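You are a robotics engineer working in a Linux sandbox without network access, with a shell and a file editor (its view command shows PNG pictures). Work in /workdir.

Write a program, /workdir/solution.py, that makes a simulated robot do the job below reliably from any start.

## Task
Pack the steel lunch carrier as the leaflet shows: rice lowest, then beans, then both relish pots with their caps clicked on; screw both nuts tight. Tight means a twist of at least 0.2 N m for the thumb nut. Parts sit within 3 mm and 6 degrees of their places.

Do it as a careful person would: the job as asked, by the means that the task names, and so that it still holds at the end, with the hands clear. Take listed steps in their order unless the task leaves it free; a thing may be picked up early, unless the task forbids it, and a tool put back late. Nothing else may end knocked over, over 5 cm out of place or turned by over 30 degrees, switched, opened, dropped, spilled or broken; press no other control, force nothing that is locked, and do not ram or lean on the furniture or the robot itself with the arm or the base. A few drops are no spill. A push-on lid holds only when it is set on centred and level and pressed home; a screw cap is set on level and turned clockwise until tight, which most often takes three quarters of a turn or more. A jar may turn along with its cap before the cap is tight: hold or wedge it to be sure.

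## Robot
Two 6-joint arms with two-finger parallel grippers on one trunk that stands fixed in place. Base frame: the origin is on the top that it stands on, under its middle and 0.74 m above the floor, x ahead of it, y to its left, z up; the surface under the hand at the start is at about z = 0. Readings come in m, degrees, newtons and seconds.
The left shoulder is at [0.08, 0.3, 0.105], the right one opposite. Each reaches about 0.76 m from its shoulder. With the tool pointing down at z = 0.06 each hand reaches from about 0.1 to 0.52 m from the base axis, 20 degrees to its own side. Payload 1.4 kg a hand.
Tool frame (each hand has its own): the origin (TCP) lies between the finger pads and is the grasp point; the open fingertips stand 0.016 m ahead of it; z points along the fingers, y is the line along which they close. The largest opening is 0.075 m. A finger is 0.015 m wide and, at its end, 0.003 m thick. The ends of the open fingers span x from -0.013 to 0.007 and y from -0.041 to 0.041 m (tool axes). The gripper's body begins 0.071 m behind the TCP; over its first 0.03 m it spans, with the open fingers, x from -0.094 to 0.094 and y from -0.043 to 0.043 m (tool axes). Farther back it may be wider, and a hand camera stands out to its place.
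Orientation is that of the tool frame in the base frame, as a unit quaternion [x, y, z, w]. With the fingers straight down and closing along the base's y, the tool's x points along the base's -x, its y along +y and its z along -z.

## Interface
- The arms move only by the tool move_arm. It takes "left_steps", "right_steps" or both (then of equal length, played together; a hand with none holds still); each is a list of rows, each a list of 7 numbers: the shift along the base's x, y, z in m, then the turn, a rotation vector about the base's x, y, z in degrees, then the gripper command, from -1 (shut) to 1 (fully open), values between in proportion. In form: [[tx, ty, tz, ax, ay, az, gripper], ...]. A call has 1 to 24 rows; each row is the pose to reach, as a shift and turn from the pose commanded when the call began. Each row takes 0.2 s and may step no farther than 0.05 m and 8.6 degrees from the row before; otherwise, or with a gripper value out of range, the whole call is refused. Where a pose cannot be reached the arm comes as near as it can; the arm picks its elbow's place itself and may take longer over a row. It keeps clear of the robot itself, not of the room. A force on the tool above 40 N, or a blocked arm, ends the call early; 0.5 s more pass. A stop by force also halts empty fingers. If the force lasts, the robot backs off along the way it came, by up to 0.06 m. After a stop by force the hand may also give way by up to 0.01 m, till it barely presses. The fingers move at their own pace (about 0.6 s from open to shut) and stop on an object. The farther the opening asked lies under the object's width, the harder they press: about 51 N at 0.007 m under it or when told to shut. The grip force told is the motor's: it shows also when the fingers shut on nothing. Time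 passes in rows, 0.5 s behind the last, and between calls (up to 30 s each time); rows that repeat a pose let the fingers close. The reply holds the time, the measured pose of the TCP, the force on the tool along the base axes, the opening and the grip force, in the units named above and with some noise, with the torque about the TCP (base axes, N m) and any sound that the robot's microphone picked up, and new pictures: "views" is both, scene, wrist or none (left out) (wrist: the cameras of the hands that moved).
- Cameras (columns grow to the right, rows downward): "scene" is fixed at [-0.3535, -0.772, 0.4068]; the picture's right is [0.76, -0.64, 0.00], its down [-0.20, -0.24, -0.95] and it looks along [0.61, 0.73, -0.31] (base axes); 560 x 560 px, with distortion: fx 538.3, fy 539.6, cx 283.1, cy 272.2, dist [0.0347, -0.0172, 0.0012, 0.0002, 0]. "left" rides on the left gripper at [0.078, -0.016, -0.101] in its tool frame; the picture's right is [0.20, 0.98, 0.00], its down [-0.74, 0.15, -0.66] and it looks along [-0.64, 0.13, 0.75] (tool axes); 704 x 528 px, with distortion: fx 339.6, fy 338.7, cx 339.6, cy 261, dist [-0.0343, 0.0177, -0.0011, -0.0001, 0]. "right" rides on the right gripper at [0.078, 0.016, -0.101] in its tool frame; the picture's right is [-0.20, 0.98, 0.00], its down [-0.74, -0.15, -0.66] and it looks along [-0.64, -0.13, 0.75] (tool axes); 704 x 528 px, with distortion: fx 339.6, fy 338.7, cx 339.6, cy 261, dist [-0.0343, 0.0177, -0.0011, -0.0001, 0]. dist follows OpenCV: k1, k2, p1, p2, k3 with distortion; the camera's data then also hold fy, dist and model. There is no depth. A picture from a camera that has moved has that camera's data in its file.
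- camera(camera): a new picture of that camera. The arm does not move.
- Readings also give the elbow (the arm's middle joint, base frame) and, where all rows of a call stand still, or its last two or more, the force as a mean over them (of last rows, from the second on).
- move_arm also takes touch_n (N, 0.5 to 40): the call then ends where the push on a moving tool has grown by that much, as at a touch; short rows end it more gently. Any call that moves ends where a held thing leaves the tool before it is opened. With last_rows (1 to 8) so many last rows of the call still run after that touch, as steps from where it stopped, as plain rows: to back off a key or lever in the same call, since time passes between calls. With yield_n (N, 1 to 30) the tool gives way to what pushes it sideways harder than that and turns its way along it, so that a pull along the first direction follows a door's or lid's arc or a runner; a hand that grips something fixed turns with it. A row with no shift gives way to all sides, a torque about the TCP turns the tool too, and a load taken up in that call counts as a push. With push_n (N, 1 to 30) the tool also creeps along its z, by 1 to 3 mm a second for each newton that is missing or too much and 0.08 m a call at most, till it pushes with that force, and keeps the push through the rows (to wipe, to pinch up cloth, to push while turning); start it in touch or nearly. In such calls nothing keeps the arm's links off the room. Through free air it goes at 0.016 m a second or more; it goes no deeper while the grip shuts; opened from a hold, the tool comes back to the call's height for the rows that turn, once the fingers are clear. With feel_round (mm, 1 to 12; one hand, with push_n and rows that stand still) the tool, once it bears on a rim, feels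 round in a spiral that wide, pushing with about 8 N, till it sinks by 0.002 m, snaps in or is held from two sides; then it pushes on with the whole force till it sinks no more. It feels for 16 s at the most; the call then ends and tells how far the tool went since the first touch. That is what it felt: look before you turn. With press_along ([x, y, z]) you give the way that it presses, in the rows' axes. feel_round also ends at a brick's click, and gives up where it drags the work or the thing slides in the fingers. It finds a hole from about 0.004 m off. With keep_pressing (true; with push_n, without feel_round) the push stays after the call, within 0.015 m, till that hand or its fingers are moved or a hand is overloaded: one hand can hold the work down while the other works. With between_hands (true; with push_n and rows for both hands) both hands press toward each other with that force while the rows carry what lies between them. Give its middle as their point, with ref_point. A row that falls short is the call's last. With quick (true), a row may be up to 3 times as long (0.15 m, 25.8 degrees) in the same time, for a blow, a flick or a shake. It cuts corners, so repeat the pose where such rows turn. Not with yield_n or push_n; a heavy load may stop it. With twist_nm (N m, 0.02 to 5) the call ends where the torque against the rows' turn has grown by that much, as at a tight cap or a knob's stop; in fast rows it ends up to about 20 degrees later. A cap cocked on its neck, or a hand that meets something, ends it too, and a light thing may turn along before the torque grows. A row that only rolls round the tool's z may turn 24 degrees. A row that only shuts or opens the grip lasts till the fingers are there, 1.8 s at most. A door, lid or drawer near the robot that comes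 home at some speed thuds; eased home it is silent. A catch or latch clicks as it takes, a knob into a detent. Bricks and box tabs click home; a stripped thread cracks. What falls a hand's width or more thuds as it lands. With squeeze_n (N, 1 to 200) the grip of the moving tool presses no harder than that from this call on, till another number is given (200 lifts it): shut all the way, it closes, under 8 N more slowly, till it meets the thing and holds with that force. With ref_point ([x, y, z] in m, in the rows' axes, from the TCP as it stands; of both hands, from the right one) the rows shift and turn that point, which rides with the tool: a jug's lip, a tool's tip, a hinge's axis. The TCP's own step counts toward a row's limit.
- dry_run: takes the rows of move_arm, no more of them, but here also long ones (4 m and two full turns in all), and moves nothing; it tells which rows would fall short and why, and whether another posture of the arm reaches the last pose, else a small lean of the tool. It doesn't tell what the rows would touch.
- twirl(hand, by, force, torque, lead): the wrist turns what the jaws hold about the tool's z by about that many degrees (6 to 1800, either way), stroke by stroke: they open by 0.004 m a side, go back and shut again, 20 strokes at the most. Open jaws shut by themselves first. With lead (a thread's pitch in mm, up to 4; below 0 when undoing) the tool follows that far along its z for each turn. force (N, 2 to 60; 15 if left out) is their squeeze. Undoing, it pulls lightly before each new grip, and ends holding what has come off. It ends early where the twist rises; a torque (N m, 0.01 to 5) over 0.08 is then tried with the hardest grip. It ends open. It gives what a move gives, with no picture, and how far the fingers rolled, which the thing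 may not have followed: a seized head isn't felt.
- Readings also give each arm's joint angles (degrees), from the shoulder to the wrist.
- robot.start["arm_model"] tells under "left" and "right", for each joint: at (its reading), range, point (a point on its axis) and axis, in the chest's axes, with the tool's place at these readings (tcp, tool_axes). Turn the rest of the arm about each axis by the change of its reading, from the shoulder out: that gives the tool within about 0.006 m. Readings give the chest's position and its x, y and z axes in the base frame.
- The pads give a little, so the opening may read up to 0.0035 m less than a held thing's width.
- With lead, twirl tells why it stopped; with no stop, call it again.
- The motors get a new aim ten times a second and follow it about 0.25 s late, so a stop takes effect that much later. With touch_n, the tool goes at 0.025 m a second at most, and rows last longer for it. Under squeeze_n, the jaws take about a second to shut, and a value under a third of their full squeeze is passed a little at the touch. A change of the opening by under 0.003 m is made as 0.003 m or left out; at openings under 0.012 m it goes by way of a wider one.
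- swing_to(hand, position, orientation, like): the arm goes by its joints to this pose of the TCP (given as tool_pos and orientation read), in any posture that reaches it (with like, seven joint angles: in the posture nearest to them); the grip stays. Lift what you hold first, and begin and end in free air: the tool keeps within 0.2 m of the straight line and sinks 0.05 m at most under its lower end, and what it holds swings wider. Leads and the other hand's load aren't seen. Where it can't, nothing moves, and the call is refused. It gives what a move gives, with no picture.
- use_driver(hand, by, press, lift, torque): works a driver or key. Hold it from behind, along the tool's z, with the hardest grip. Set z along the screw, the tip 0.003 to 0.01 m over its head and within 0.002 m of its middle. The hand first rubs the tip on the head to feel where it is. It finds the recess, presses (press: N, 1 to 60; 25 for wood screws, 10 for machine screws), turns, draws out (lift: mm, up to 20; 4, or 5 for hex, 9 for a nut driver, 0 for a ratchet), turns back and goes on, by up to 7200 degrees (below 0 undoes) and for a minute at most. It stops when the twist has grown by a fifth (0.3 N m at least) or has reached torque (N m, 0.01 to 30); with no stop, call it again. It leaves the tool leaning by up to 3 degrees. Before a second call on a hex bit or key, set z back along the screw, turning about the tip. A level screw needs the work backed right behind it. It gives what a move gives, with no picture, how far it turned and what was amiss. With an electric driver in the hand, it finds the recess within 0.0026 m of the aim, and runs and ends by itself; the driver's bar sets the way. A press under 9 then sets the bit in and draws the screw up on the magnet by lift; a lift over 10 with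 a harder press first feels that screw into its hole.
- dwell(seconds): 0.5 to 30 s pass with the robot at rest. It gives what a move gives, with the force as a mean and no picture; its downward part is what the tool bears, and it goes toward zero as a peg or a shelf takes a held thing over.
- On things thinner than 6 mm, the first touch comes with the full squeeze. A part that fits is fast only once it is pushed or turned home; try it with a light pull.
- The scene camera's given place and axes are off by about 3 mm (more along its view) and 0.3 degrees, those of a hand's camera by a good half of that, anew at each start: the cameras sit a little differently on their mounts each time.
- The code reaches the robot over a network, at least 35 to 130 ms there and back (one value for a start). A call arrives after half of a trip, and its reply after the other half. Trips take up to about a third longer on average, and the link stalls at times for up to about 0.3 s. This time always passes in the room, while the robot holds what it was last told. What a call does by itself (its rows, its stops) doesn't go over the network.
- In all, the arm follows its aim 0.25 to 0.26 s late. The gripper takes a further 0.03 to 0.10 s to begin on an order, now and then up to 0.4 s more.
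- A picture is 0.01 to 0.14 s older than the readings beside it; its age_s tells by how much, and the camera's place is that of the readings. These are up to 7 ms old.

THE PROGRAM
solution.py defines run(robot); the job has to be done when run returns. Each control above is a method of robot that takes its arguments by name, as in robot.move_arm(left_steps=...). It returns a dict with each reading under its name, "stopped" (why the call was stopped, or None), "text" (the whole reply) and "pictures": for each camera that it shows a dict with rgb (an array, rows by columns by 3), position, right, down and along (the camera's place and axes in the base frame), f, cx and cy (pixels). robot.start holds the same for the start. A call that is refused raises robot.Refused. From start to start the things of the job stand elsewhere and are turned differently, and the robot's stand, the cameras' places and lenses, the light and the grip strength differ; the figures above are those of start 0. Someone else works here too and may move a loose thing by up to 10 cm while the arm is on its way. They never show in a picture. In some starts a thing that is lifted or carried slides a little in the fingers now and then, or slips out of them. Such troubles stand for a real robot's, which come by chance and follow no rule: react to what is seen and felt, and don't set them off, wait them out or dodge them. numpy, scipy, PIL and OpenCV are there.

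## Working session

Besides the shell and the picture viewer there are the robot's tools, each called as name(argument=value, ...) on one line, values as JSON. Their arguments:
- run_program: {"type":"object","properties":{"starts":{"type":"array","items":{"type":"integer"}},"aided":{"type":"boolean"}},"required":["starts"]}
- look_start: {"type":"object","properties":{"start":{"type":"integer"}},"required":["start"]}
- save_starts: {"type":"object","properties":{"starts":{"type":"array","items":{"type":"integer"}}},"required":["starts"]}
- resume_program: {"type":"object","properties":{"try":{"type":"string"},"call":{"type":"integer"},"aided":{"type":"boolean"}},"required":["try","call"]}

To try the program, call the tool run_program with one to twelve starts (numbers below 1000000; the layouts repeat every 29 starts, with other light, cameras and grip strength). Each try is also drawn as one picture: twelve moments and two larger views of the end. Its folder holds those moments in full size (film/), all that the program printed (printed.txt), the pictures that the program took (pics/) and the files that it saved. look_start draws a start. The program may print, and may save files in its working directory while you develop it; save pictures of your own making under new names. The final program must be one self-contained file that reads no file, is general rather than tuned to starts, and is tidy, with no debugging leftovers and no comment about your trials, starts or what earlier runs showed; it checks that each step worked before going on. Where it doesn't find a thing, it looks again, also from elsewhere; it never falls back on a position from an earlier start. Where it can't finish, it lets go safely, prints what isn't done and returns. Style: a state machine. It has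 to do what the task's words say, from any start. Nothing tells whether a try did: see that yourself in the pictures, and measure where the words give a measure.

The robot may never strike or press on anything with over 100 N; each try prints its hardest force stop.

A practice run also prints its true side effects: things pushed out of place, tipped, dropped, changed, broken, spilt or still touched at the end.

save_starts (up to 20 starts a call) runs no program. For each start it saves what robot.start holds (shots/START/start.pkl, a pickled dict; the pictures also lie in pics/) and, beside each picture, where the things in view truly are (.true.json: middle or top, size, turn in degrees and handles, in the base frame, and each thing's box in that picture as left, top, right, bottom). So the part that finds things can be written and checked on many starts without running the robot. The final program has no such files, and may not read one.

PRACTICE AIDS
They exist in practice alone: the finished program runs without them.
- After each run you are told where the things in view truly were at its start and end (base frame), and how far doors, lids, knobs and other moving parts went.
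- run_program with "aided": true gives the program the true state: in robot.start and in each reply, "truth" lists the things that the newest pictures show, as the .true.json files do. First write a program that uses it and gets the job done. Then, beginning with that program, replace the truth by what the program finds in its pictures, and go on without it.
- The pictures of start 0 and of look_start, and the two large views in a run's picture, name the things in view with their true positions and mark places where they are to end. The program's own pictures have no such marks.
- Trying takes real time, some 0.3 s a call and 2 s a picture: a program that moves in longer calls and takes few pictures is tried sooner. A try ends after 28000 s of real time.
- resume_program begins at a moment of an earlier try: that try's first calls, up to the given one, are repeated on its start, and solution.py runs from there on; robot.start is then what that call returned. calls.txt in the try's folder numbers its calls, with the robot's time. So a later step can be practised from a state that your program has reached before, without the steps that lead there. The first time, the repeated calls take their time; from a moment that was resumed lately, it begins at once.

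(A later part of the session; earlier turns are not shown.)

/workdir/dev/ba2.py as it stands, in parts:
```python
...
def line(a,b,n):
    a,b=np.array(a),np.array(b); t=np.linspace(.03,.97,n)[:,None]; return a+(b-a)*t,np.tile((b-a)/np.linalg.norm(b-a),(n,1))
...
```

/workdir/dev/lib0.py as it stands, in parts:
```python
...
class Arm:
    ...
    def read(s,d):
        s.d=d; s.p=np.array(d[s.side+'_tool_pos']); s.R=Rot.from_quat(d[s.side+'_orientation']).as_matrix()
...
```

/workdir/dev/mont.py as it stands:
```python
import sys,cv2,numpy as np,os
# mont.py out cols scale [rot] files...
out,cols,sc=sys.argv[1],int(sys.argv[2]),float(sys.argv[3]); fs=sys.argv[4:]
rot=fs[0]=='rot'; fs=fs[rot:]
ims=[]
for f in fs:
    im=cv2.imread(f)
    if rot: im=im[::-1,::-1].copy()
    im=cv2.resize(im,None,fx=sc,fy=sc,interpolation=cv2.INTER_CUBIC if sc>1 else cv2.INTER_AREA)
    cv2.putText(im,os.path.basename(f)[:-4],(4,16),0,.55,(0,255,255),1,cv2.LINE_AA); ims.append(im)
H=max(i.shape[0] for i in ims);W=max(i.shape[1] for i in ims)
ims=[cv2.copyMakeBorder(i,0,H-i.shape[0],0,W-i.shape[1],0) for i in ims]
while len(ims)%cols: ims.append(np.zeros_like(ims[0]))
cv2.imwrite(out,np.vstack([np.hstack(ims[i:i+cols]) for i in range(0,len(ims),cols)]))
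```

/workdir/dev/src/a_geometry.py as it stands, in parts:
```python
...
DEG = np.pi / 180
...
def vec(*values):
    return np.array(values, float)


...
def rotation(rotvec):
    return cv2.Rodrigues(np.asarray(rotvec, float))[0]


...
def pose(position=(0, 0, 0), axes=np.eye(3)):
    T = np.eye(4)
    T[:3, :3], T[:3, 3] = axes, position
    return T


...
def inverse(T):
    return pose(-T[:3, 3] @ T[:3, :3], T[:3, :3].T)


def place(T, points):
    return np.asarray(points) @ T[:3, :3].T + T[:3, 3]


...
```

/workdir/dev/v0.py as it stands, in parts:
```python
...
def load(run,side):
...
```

```bash
cd /workdir; cat dev/ba2.py; cat dev/em.py; ls runs/007_start9 runs/007_start9/pics | head -80; cat shots/9/pics/*right*.true.json | head -c 2500
```

```text
import sys
from v0 import *
from kin import Kin
G0=dict(lr=.052,lz=.0145,lri=.044,tr=.050,tz=.054,ed=.064,ez=.049,er=.008,eh=.0037,lx=.363,bx0=.125,bx1=.425,by0=.114,by1=.514,tx=.205)
def line(a,b,n):
    a,b=np.array(a),np.array(b); t=np.linspace(.03,.97,n)[:,None]; return a+(b-a)*t,np.tile((b-a)/np.linalg.norm(b-a),(n,1))
def model(G,level,mv=False):
    out=[]
    for k in (-1,0,1):
        y=.314+k*.13; x=G['tx']
        out.append(circ([G['lx'],y,G['lz']],G['lr'])+(1,))
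        if level>0: out.append(circ([G['lx'],y,G['lz']],G['lri'])+(0,))
        if k==1 and mv: continue
        out.append(circ([x,y,G['tz']],G['tr'])+(1,))
        for s in (-1,1):
            if level>0:
                out.append(circ([x+s*G['ed'],y,G['ez']],G['er'],16)+(1,)); out.append(circ([x+s*G['ed'],y,G['ez']],G['eh'],12)+(-1,))
    return np.vstack([o[0] for o in out]),np.vstack([o[1] for o in out]),np.concatenate([np.full(len(o[0]),o[2]) for o in out])
def edges2(v,P,T,pol,half):
    uv,n=normals(v,P,T)
    out=v.proj(P+np.c_[T[:,1],-T[:,0],0*T[:,0]]*1e-4)-uv; n=n*np.sign((n*out).sum(1))[:,None]
    t,g=v.prof(uv,n,half); m=np.where(pol[:,None]!=0,np.maximum(0,-pol[:,None]*(g[...,0]+g[...,2])),np.linalg.norm(g,axis=2))
    sc=m*np.exp(-.5*(t/half)**2); k=np.clip(sc.argmax(1),1,len(t)-2); i=np.arange(len(P))
    a,b,c=m[i,k-1],m[i,k],m[i,k+1]; den=a-2*b+c
    off=t[k]+.5*np.clip(.5*(a-c)/np.where(den<-1e-9,den,-1e-9),-1,1)
    good=v.ok(uv)&(b>.02)&(k>1)&(k<len(t)-2)
    return uv+n*off[:,None],n,good
def lin(v,G,keys,level,mv,half):
    P,T,pol=model(G,level,mv); uv,n,g=edges2(v,P,T,pol,half)
    f=lambda P,R,p:((v.proj(P[g],R,p)-uv[g])*n[g]).sum(1)
    r=f(P,v.R,v.p); e=1e-6; I=np.eye(3)*e
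    J=[(f(P,v.R@rv(d),v.p)-r)/e for d in I]+[(f(P,v.R,v.p+d)-r)/e for d in I]
    for k in keys: J.append((f(model({**G,k:G[k]+e},level,mv)[0],v.R,v.p)-r)/e)
    return r,np.array(J).T
def solve(r,J,c):
    x=np.zeros(J.shape[1])
    for s in (4*c,2*c,c,c,c):
        w=1/(1+((r+J@x)/s)**2); x=-np.linalg.solve((J.T*w)@J+np.eye(len(x))*1e-3,(J.T*w)@r)
    return x
if __name__=='__main__':
    run=sys.argv[1]; V,st=load(run,'left'); V=V[:25]+V[34:35]
    mv=run.endswith('t1'); G=dict(G0)
    for v in V:
        for h,l in ((16,0),(12,0),(8,0),(6,0),(4,1),(3,1)):
            x=solve(*lin(v,G,[],l,mv,h),h/6); v.R=v.R@rv(x[:3]); v.p=v.p+x[3:]
    keys=['lr','lz','lri','tr','ed','ez','er','eh','lx']; K=len(keys)
    for it in range(6):
        Ls=[lin(v,G,keys,1,mv,3) for v in V]; r=np.concatenate([l[0] for l in Ls]); J=np.zeros((len(r),K+6*len(V))); a=0
        for j,(q,M) in enumerate(Ls): J[a:a+len(q),:K]=M[:,6:]; J[a:a+len(q),K+6*j:K+6*j+6]=M[:,:6]; a+=len(q)
        x=solve(r,J,.4)
        for i,k in enumerate(keys): G[k]+=x[i]
        for j,v in enumerate(V): y=x[K+6*j:][:6]; v.R=v.R@rv(y[:3]); v.p=v.p+y[3:]
    print({k:round(float(G[k])*1e3,2) for k in keys},np.median(abs(r)))
    kin=Kin(st,'left'); out=[]
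    for v,l in zip(V,Ls):
        tp=np.array(v.d['left_tool_pos']); tR=Rot.from_quat(v.d['left_orientation']).as_matrix(); q=np.array(v.d['left_joint angles'])[[0,1,3,4,5,6]]
        D=v.R@v.R0.T; tt=v.p+D@(tp-v.p0)
        q0,_=kin.ik(tp,tR,q,False); q1,_=kin.ik(tt,D@tR,q,False)
        print(q,'tcp',((tt-tp)*1e3).round(1),'dq',(q1-q0).round(2),len(l[0]),np.median(abs(l[0])).round(2),(q0-q).round(1))
        out.append(dict(q=q,tp=tp,tR=tR,R=v.R,p=v.p,R0=v.R0,p0=v.p0,F=v.d['left_contact_force']))
    pickle.dump((out,{k:st[k] for k in('arm_model','chest position')}),open(f'poses_{run}.pkl','wb'))
import sys
from v0 import *
from kin import Kin
def chain(k,q,dq,dp=None):
    # returns rigid motion (M,t) of the last link from model pose, plus current joint axes/points
    M=np.eye(3); t=np.zeros(3); ax=[];pt=[]
    for i in range(6):
        a=M@k.ax[i]; p=M@k.pt[i]+t; ax.append(a); pt.append(p)
        S=rv(a*np.radians(q[i]+dq[i]-k.at[i])); M=S@M; t=S@(t-p)+p
    return M,t,np.array(ax),np.array(pt)
def torques(k,q):
    M,t,ax,pt=chain(k,q,np.zeros(6)); tcp=M@k.tcp+t
    com=[(1.47,(pt[1]+pt[2])/2,1),(.98,(pt[2]+pt[3])/2,2),(.47,pt[4],3),(.4,pt[5],4),(.6,pt[5]*.5+tcp*.5,5)]
    return np.array([sum(m*np.cross(c-pt[i],[0,0,-9.8])@ax[i] for m,c,l in com if l>=i) for i in range(6)])
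for run in ('006_start1','006_start9'):
    D,st=pickle.load(open(f'poses_{run}.pkl','rb')); k=Kin(st,'left')
    prev=k.at
    for d in D:
        d['tau']=torques(k,d['q']); d['dir']=np.clip((d['q']-prev)/.5,-1,1); prev=d['q']
    D=[d for i,d in enumerate(D) if i not in (10,11,12)]
    groups=dict(off=6,camt=3,camr=3,base=3,baser=2,flex=3,back=6,scale=6,link=3)
    def resid(x,use):
        P={};a=0
        for g,n in groups.items():
            P[g]=x[a:a+n] if g in use else np.zeros(n); a+=n*(g in use)
        o=[]
        for d in D:
            dq=P['off']+np.r_[0,P['flex'],0,0]*d['tau']+P['back']*d['dir']+P['scale']*(d['q']-k.at)/100
            M0,t0,ax,pt=chain(k,d['q'],np.zeros(6)); M1,t1,_,_=chain(k,d['q'],dq)
            B=rv(np.radians(np.r_[P['baser'],0]))
            E=M1@M0.T; p=E@(d['p0']+d['tR']@P['camt']/1e3-t0)+t1+P['base']/1e3+sum(P['link'][i]/1e3*u/np.linalg.norm(u) for i,u in enumerate([pt[2]-pt[1],pt[3]-pt[2],d['tR'][:,2]]))
            p=B@(p-k.pt[0])+k.pt[0]; R=B@E@d['R0']@rv(np.radians(P['camr']))
            tip=d['R0'].T@(d['tp']-d['p0'])
            o.append(np.r_[(p+R@tip-d['p']-d['R']@tip)*1e3,np.degrees(lg(R@d['R'].T))*3])
        return np.r_[np.ravel(o),x*.03],P
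    for use in (['off'],['off','camt','camr'],['off','camt','camr','flex'],['off','camt','camr','base'],['off','camt','camr','base','back'],['off','camt','camr','base','flex','back'],['off','camt','camr','base','flex','back','link','baser'],list(groups)):
        n=sum(groups[g] for g in use); r=least_squares(lambda x:resid(x,use)[0],np.zeros(n))
        e=r.fun[:-n].reshape(-1,6); P=resid(r.x,use)[1]
        print(run,'rms mm',e[:,:3].std(0).round(2),'deg',(e[:,3:].std(0)/3).round(2),' '.join(f'{g}{P[g].round(2)}' for g in use))
runs/007_start9:
calls.txt
film
film.png
log.pkl
log.txt
pics
printed.txt
solution.py

runs/007_start9/pics:
000_left.json
000_left.png
000_right.json
000_right.png
000_scene.json
000_scene.png
032_left.json
032_left.png
035_left.json
035_left.png
037_left.json
037_left.png
039_left.json
039_left.png
042_left.json
042_left.png
044_left.json
044_left.png
046_left.json
046_left.png
050_right.json
050_right.png
053_right.json
053_right.png
055_right.json
055_right.png
057_right.json
057_right.png
060_right.json
060_right.png
062_right.json
062_right.png
064_right.json
064_right.png
068_right.json
068_right.png
071_right.json
071_right.png
073_right.json
073_right.png
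075_right.json
075_right.png
078_right.json
078_right.png
080_right.json
080_right.png
082_right.json
082_right.png
085_right.json
085_right.png
087_right.json
087_right.png
090_right.json
090_right.png
092_right.json
092_right.png
095_right.json
095_right.png
097_right.json
097_right.png
100_right.json
100_right.png
102_right.json
102_right.png
104_right.json
104_right.png
107_right.json
107_right.png
109_right.json
{"time_s": 0.0, "things": [{"name": "lunch carrier frame", "centre": [0.26, -0.083, 0.084], "size": [0.16, 0.141, 0.168], "yaw": -91.0, "tilt": 0, "foot_top_z": [0.0, 0.168]}, {"name": "rice tin", "centre": [0.205, 0.314, 0.031], "size": [0.144, 0.1, 0.046], "yaw": 0.0, "tilt": 0, "foot_top_z": [0.008, 0.054]}, {"name": "dished tin lid", "centre": [0.363, 0.444, 0.015], "size": [0.104, 0.104, 0.013], "yaw": 180.0, "tilt": 0, "foot_top_z": [0.008, 0.021]}, {"name": "bean tin", "centre": [0.205, 0.184, 0.031], "size": [0.144, 0.1, 0.046], "yaw": 0.0, "tilt": 0, "foot_top_z": [0.008, 0.054]}, {"name": "dished tin lid", "centre": [0.363, 0.314, 0.015], "size": [0.104, 0.104, 0.013], "yaw": 180.0, "tilt": 0, "foot_top_z": [0.008, 0.021]}, {"name": "relish tin", "centre": [0.205, 0.444, 0.031], "size": [0.144, 0.1, 0.046], "yaw": 0.0, "tilt": 0, "foot_top_z": [0.008, 0.054]}, {"name": "dished tin lid", "centre": [0.363, 0.184, 0.015], "size": [0.104, 0.104, 0.013], "yaw": 180.0, "tilt": 0, "foot_top_z": [0.008, 0.021]}, {"name": "relish pot", "centre": [0.16, -0.221, 0.02], "size": [0.038, 0.038, 0.024], "yaw": 180.0, "tilt": 0, "foot_top_z": [0.008, 0.033]}, {"name": "relish pot", "centre": [0.16, -0.289, 0.02], "size": [0.038, 0.038, 0.024], "yaw": 180.0, "tilt": 0, "foot_top_z": [0.008, 0.033]}, {"name": "carrying bar", "centre": [0.29, -0.266, 0.032], "size":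 [0.15, 0.02, 0.047], "yaw": -90.0, "tilt": 0, "foot_top_z": [0.008, 0.055]}, {"name": "red lunch spoon", "centre": [0.32, -0.356, 0.078], "size": [0.03, 0.01, 0.141], "yaw": -90.0, "tilt": 0, "foot_top_z": [0.008, 0.149], "box": [-34, 2, 196, 65]}, {"name": "blue lunch fork", "centre": [0.32, -0.406, 0.077], "size": [0.022, 0.01, 0.138], "yaw": -90.0, "tilt": 0, "foot_top_z": [0.008, 0.146], "box": [-32, 39, 99, 76]}, {"name": "relish pot cap", "centre": [0.228, -0.221, 0.013], "size": [0.038, 0.038, 0.01], "yaw": 180.0, "tilt": 0, "foot_top_z": [0.008, 0.018]}, {"name": "thumb nut", "centre": [0.16, -0.396, 0.016], "size": [0.027, 0.027, 0.016], "yaw": 180.0, "tilt": 0, "foot_top_z": [0.008, 0.024]}, {"name": "relish pot cap", "centre": [0.228, -0.289, 0.013], "size": [0.038, 0.038, 0.01], "yaw": 180.0, "tilt": 0, "foot_top_z": [0.008, 0.018]}, {"name": "thumb nut", "centre": [0.228, -0.396, 0.016], "size": [0.027, 0.027, 0.016], "yaw": 180.0, "tilt": 0, "foot_top_z": [0.008, 0.024]}]}
```

View /workdir/start0/pics/000_scene.png

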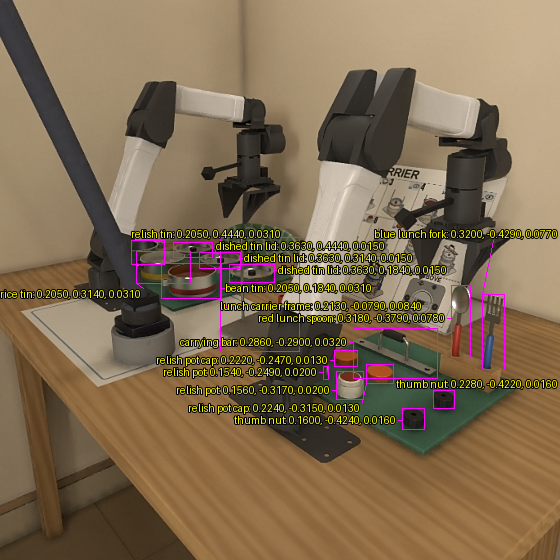

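```bash
cd /workdir/dev; ls ../runs/005_start9/pics/*.png | tr '\n' ' '; python3 - <<'E'
import pickle,cv2,numpy as np
L=pickle.load(open('../runs/007_start9/log.pkl','rb'))
import os; os.makedirs('/tmp/v7',exist_ok=True)
for i,(n,d) in enumerate(L[:-1]):
    for s,p in d['pictures'].items(): cv2.imwrite(f'/tmp/v7/{i:02d}.png',p['rgb'][:,:,::-1])
E
python3 mont.py /tmp/m.png 4 .6 rot /tmp/v7/{14,15,16,17,18,19,24,27,29,30,33,34,35,36,37,38}.png
```

```text
../runs/005_start9/pics/000_left.png ../runs/005_start9/pics/000_right.png ../runs/005_start9/pics/000_scene.png ../runs/005_start9/pics/003_right.png ../runs/005_start9/pics/005_right.png ../runs/005_start9/pics/008_right.png ../runs/005_start9/pics/011_right.png ../runs/005_start9/pics/014_right.png ../runs/005_start9/pics/016_right.png ../runs/005_start9/pics/018_right.png ../runs/005_start9/pics/021_right.png ../runs/005_start9/pics/023_right.png ../runs/005_start9/pics/031_right.png ../runs/005_start9/pics/032_scene.png ../runs/005_start9/pics/034_right.png ../runs/005_start9/pics/036_right.png ../runs/005_start9/pics/037_left.png ../runs/005_start9/pics/040_right.png 
```

View /tmp/m.png

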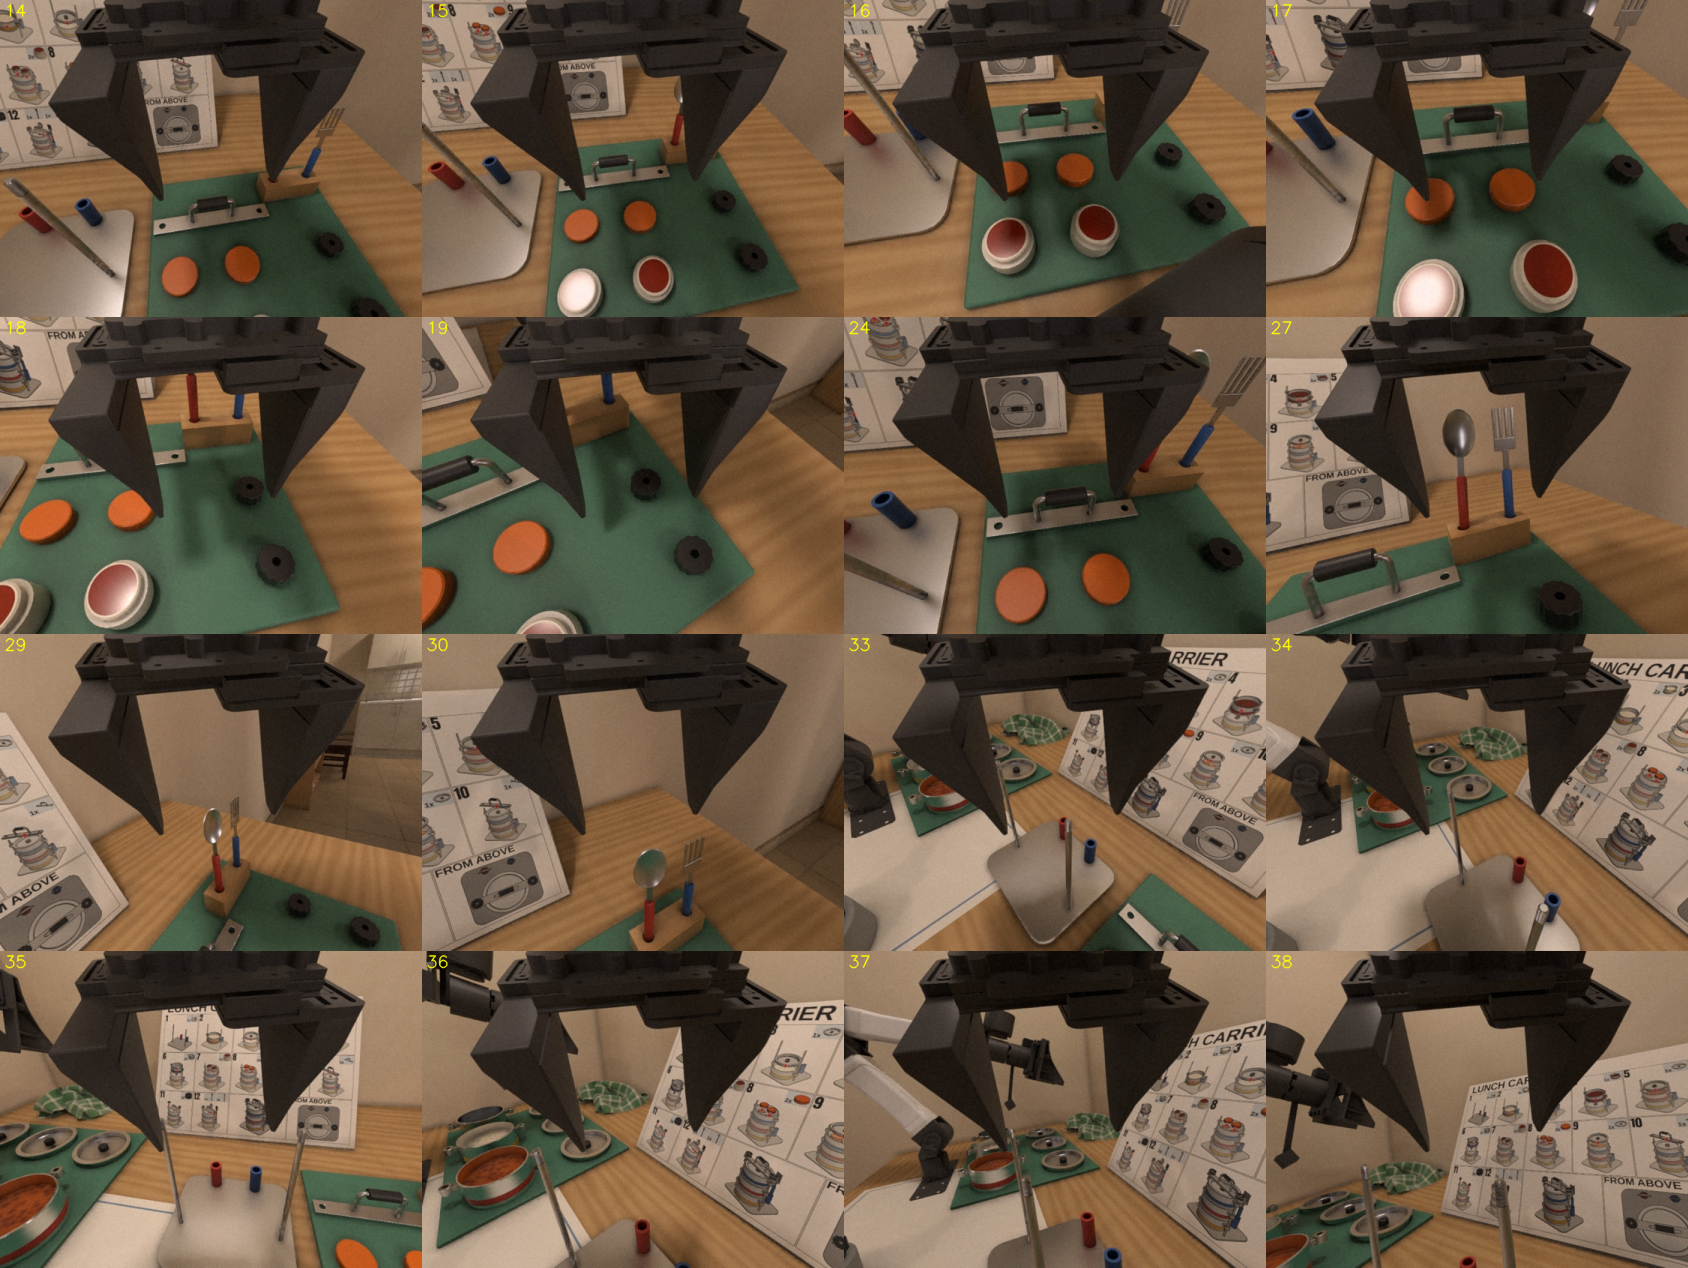

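```bash
cd /workdir/dev; python3 - <<'E'
import pickle,cv2,numpy as np
L=pickle.load(open('../runs/007_start9/log.pkl','rb'))
ims=[]
for i in (0,2,7,9):
    d=L[i][1]; p=list(d['pictures'].values())[0]; print(i,d['left_width'],d['right_width'])
    im=(255*(p['rgb'][:,:,::-1]/255.)**.5).astype(np.uint8).copy()
    for x in range(0,704,50): cv2.putText(im,str(x),(x,165),0,.35,(0,0,255),1); cv2.line(im,(x,170),(x,176),(0,0,255))
    for y in range(200,528,50): cv2.putText(im,str(y),(2,y),0,.35,(0,0,255),1); cv2.line(im,(26,y),(32,y),(0,0,255))
    ims.append(cv2.resize(im[150:],None,fx=1.3,fy=1.3,interpolation=cv2.INTER_CUBIC))
cv2.imwrite('/tmp/m.png',np.vstack([np.hstack(ims[:2]),np.hstack(ims[2:])]))
E
```

```text
0 0.075 0.075
2 0.038 0.075
7 0.075 0.075
9 0.075 0.038
```

View /tmp/m.png

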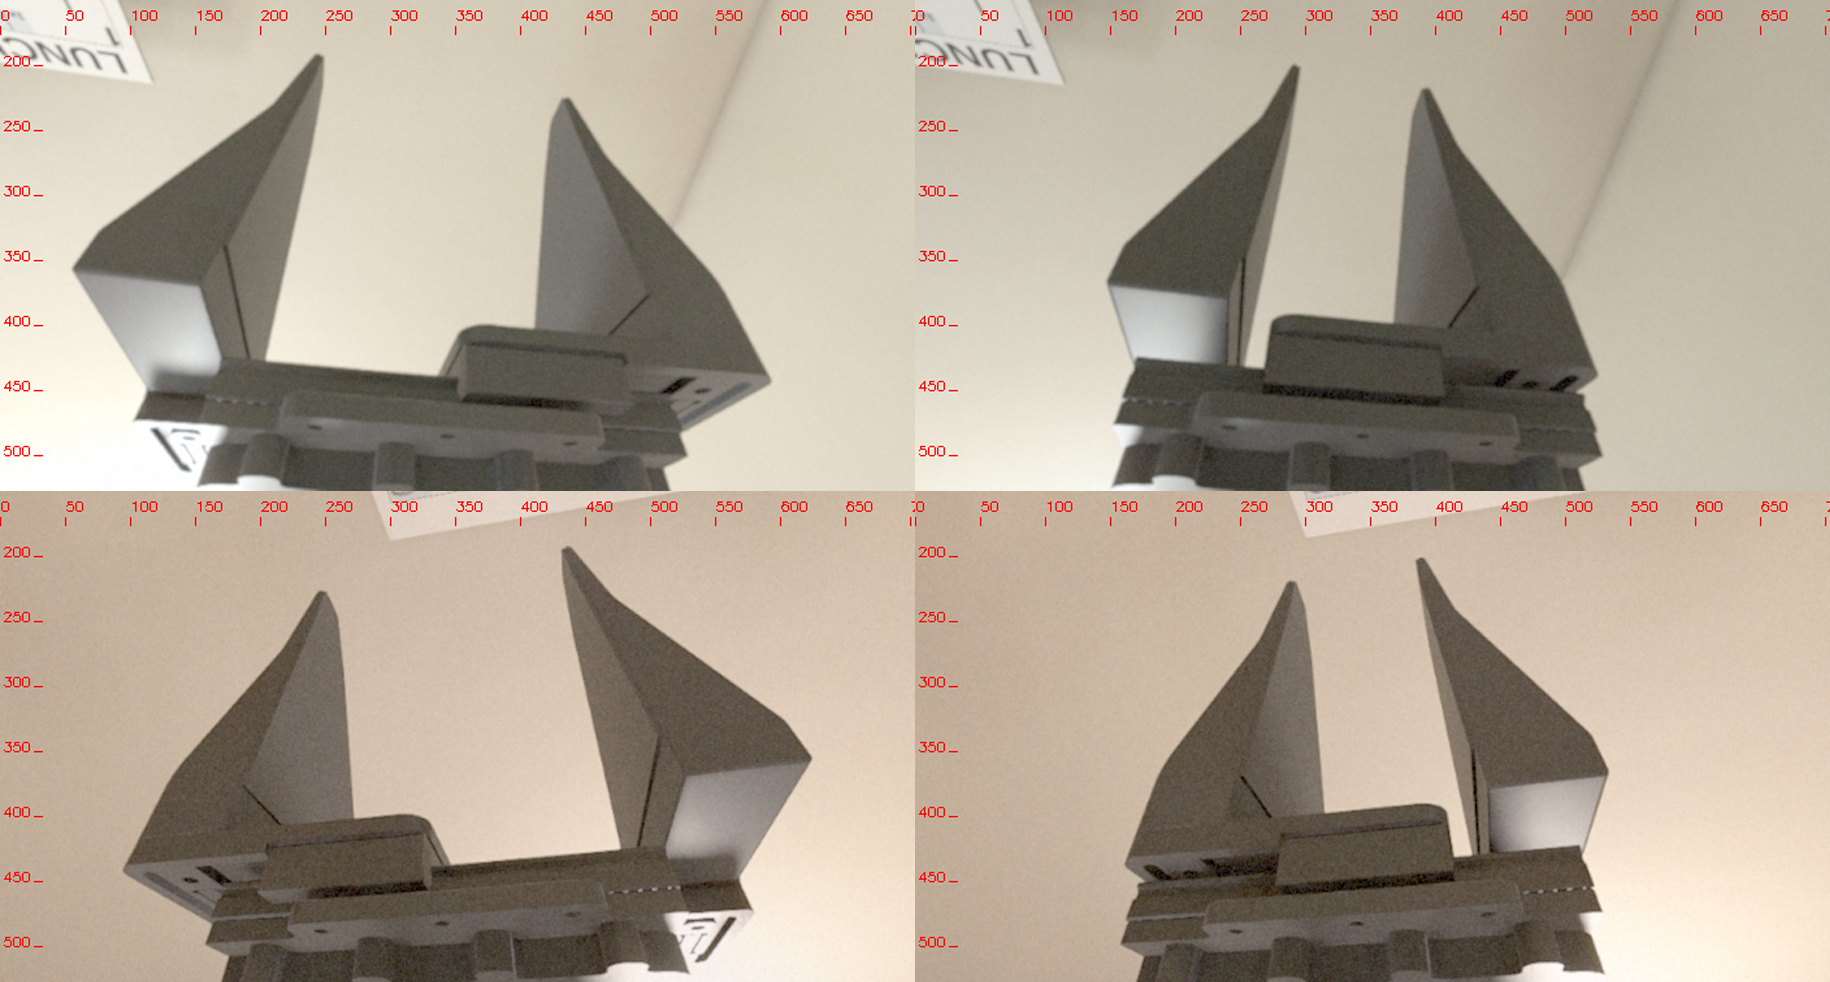

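```bash
cd /workdir/dev; cat > /tmp/tri.py <<'E'
exec(open('/workdir/dev/v1.py').read().split("if __name__")[0])
from scipy.optimize import least_squares
L=pickle.load(open('../runs/007_start9/log.pkl','rb')); p=L[0][1]['pictures']['left']
K=np.array([[p['f'],0,p['cx']],[0,p['fy'],p['cy']],[0,0,1]]); D=np.array(p['dist'])
M=pose((77.7,-16.1,-101.1),rotation(vec(-34.35,-27.95,74.71)*DEG))
def pr(P,M):
    C=place(inverse(M),P); return cv2.projectPoints(C.reshape(-1,3),np.zeros(3),np.zeros(3),K,D)[0].reshape(-1,2)
obs={'tip':[(75,-1,245,192),(75,1,435,225),(38,-1,293,200),(38,1,393,218),(0,1,344,209)],
'k1':[(75,-1,210,230),(75,1,467,270),(38,-1,267,240),(38,1,417,262),(0,-1,327,248),(0,1,362,252)],
'k2':[(75,-1,78,327),(75,1,553,365),(38,-1,161,338),(38,1,495,364),(0,-1,248,350),(0,1,428,361)],
'b1':[(75,-1,57,357),(38,-1,148,366)],
'b2':[(75,1,592,442),(38,1,524,438),(0,1,445,433)],
'ik':[(75,-1,248,213),(75,1,424,243),(38,1,383,238)],
'ib':[(75,-1,153,371),(38,-1,240,376)],
'pad':[(75,-1,173,338),(75,1,500,375),(38,-1,252,349),(38,1,433,371)],
}
for k,o in obs.items():
    f=lambda x:np.ravel([pr(vec(x[0],s*(w/2+x[1]),x[2]),M)[0]-(u,v) for w,s,u,v in o])
    r=least_squares(f,np.zeros(3)); print(k,r.x,r.fun)
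E
python3 /tmp/tri.py; python3 mont.py /tmp/m.png 2 1.3 ../runs/005_start9/pics/{031,034,036,040}_right.png
```

```text
tip [ 7.86  0.6  12.19] [-0.31 -0.34  0.32  0.34  0.61  0.22 -1.25 -0.43  1.15  0.3 ]
k1 [  8.46   6.04 -14.34] [-0.56 -0.82 -0.28  0.37  1.46 -1.36 -0.38  0.36 -0.25 -0.03  0.53  1.7 ]
k2 [  3.37  24.96 -50.64] [ 7.52 -4.71  1.54 12.9   5.05 -5.57  1.22  7.45 -3.25 -7.77  4.46  3.33]
b1 [  4.73  24.88 -60.88] [ 0.07 -0.6  -0.07  0.62]
b2 [  6.6   22.66 -69.88] [ 0.59  1.62 -1.33 -0.16  0.73 -1.38]
ik [-1.2  -0.84 11.11] [-0.73  0.76  0.42  0.58 -0.9  -1.57]
ib [  5.42   4.87 -61.61] [ 0.26 -2.3  -0.26  2.37]
pad [  7.86   3.19 -55.11] [-2.08  0.45 -0.67  1.51  1.2  -0.48 -0.48 -1.78]
```

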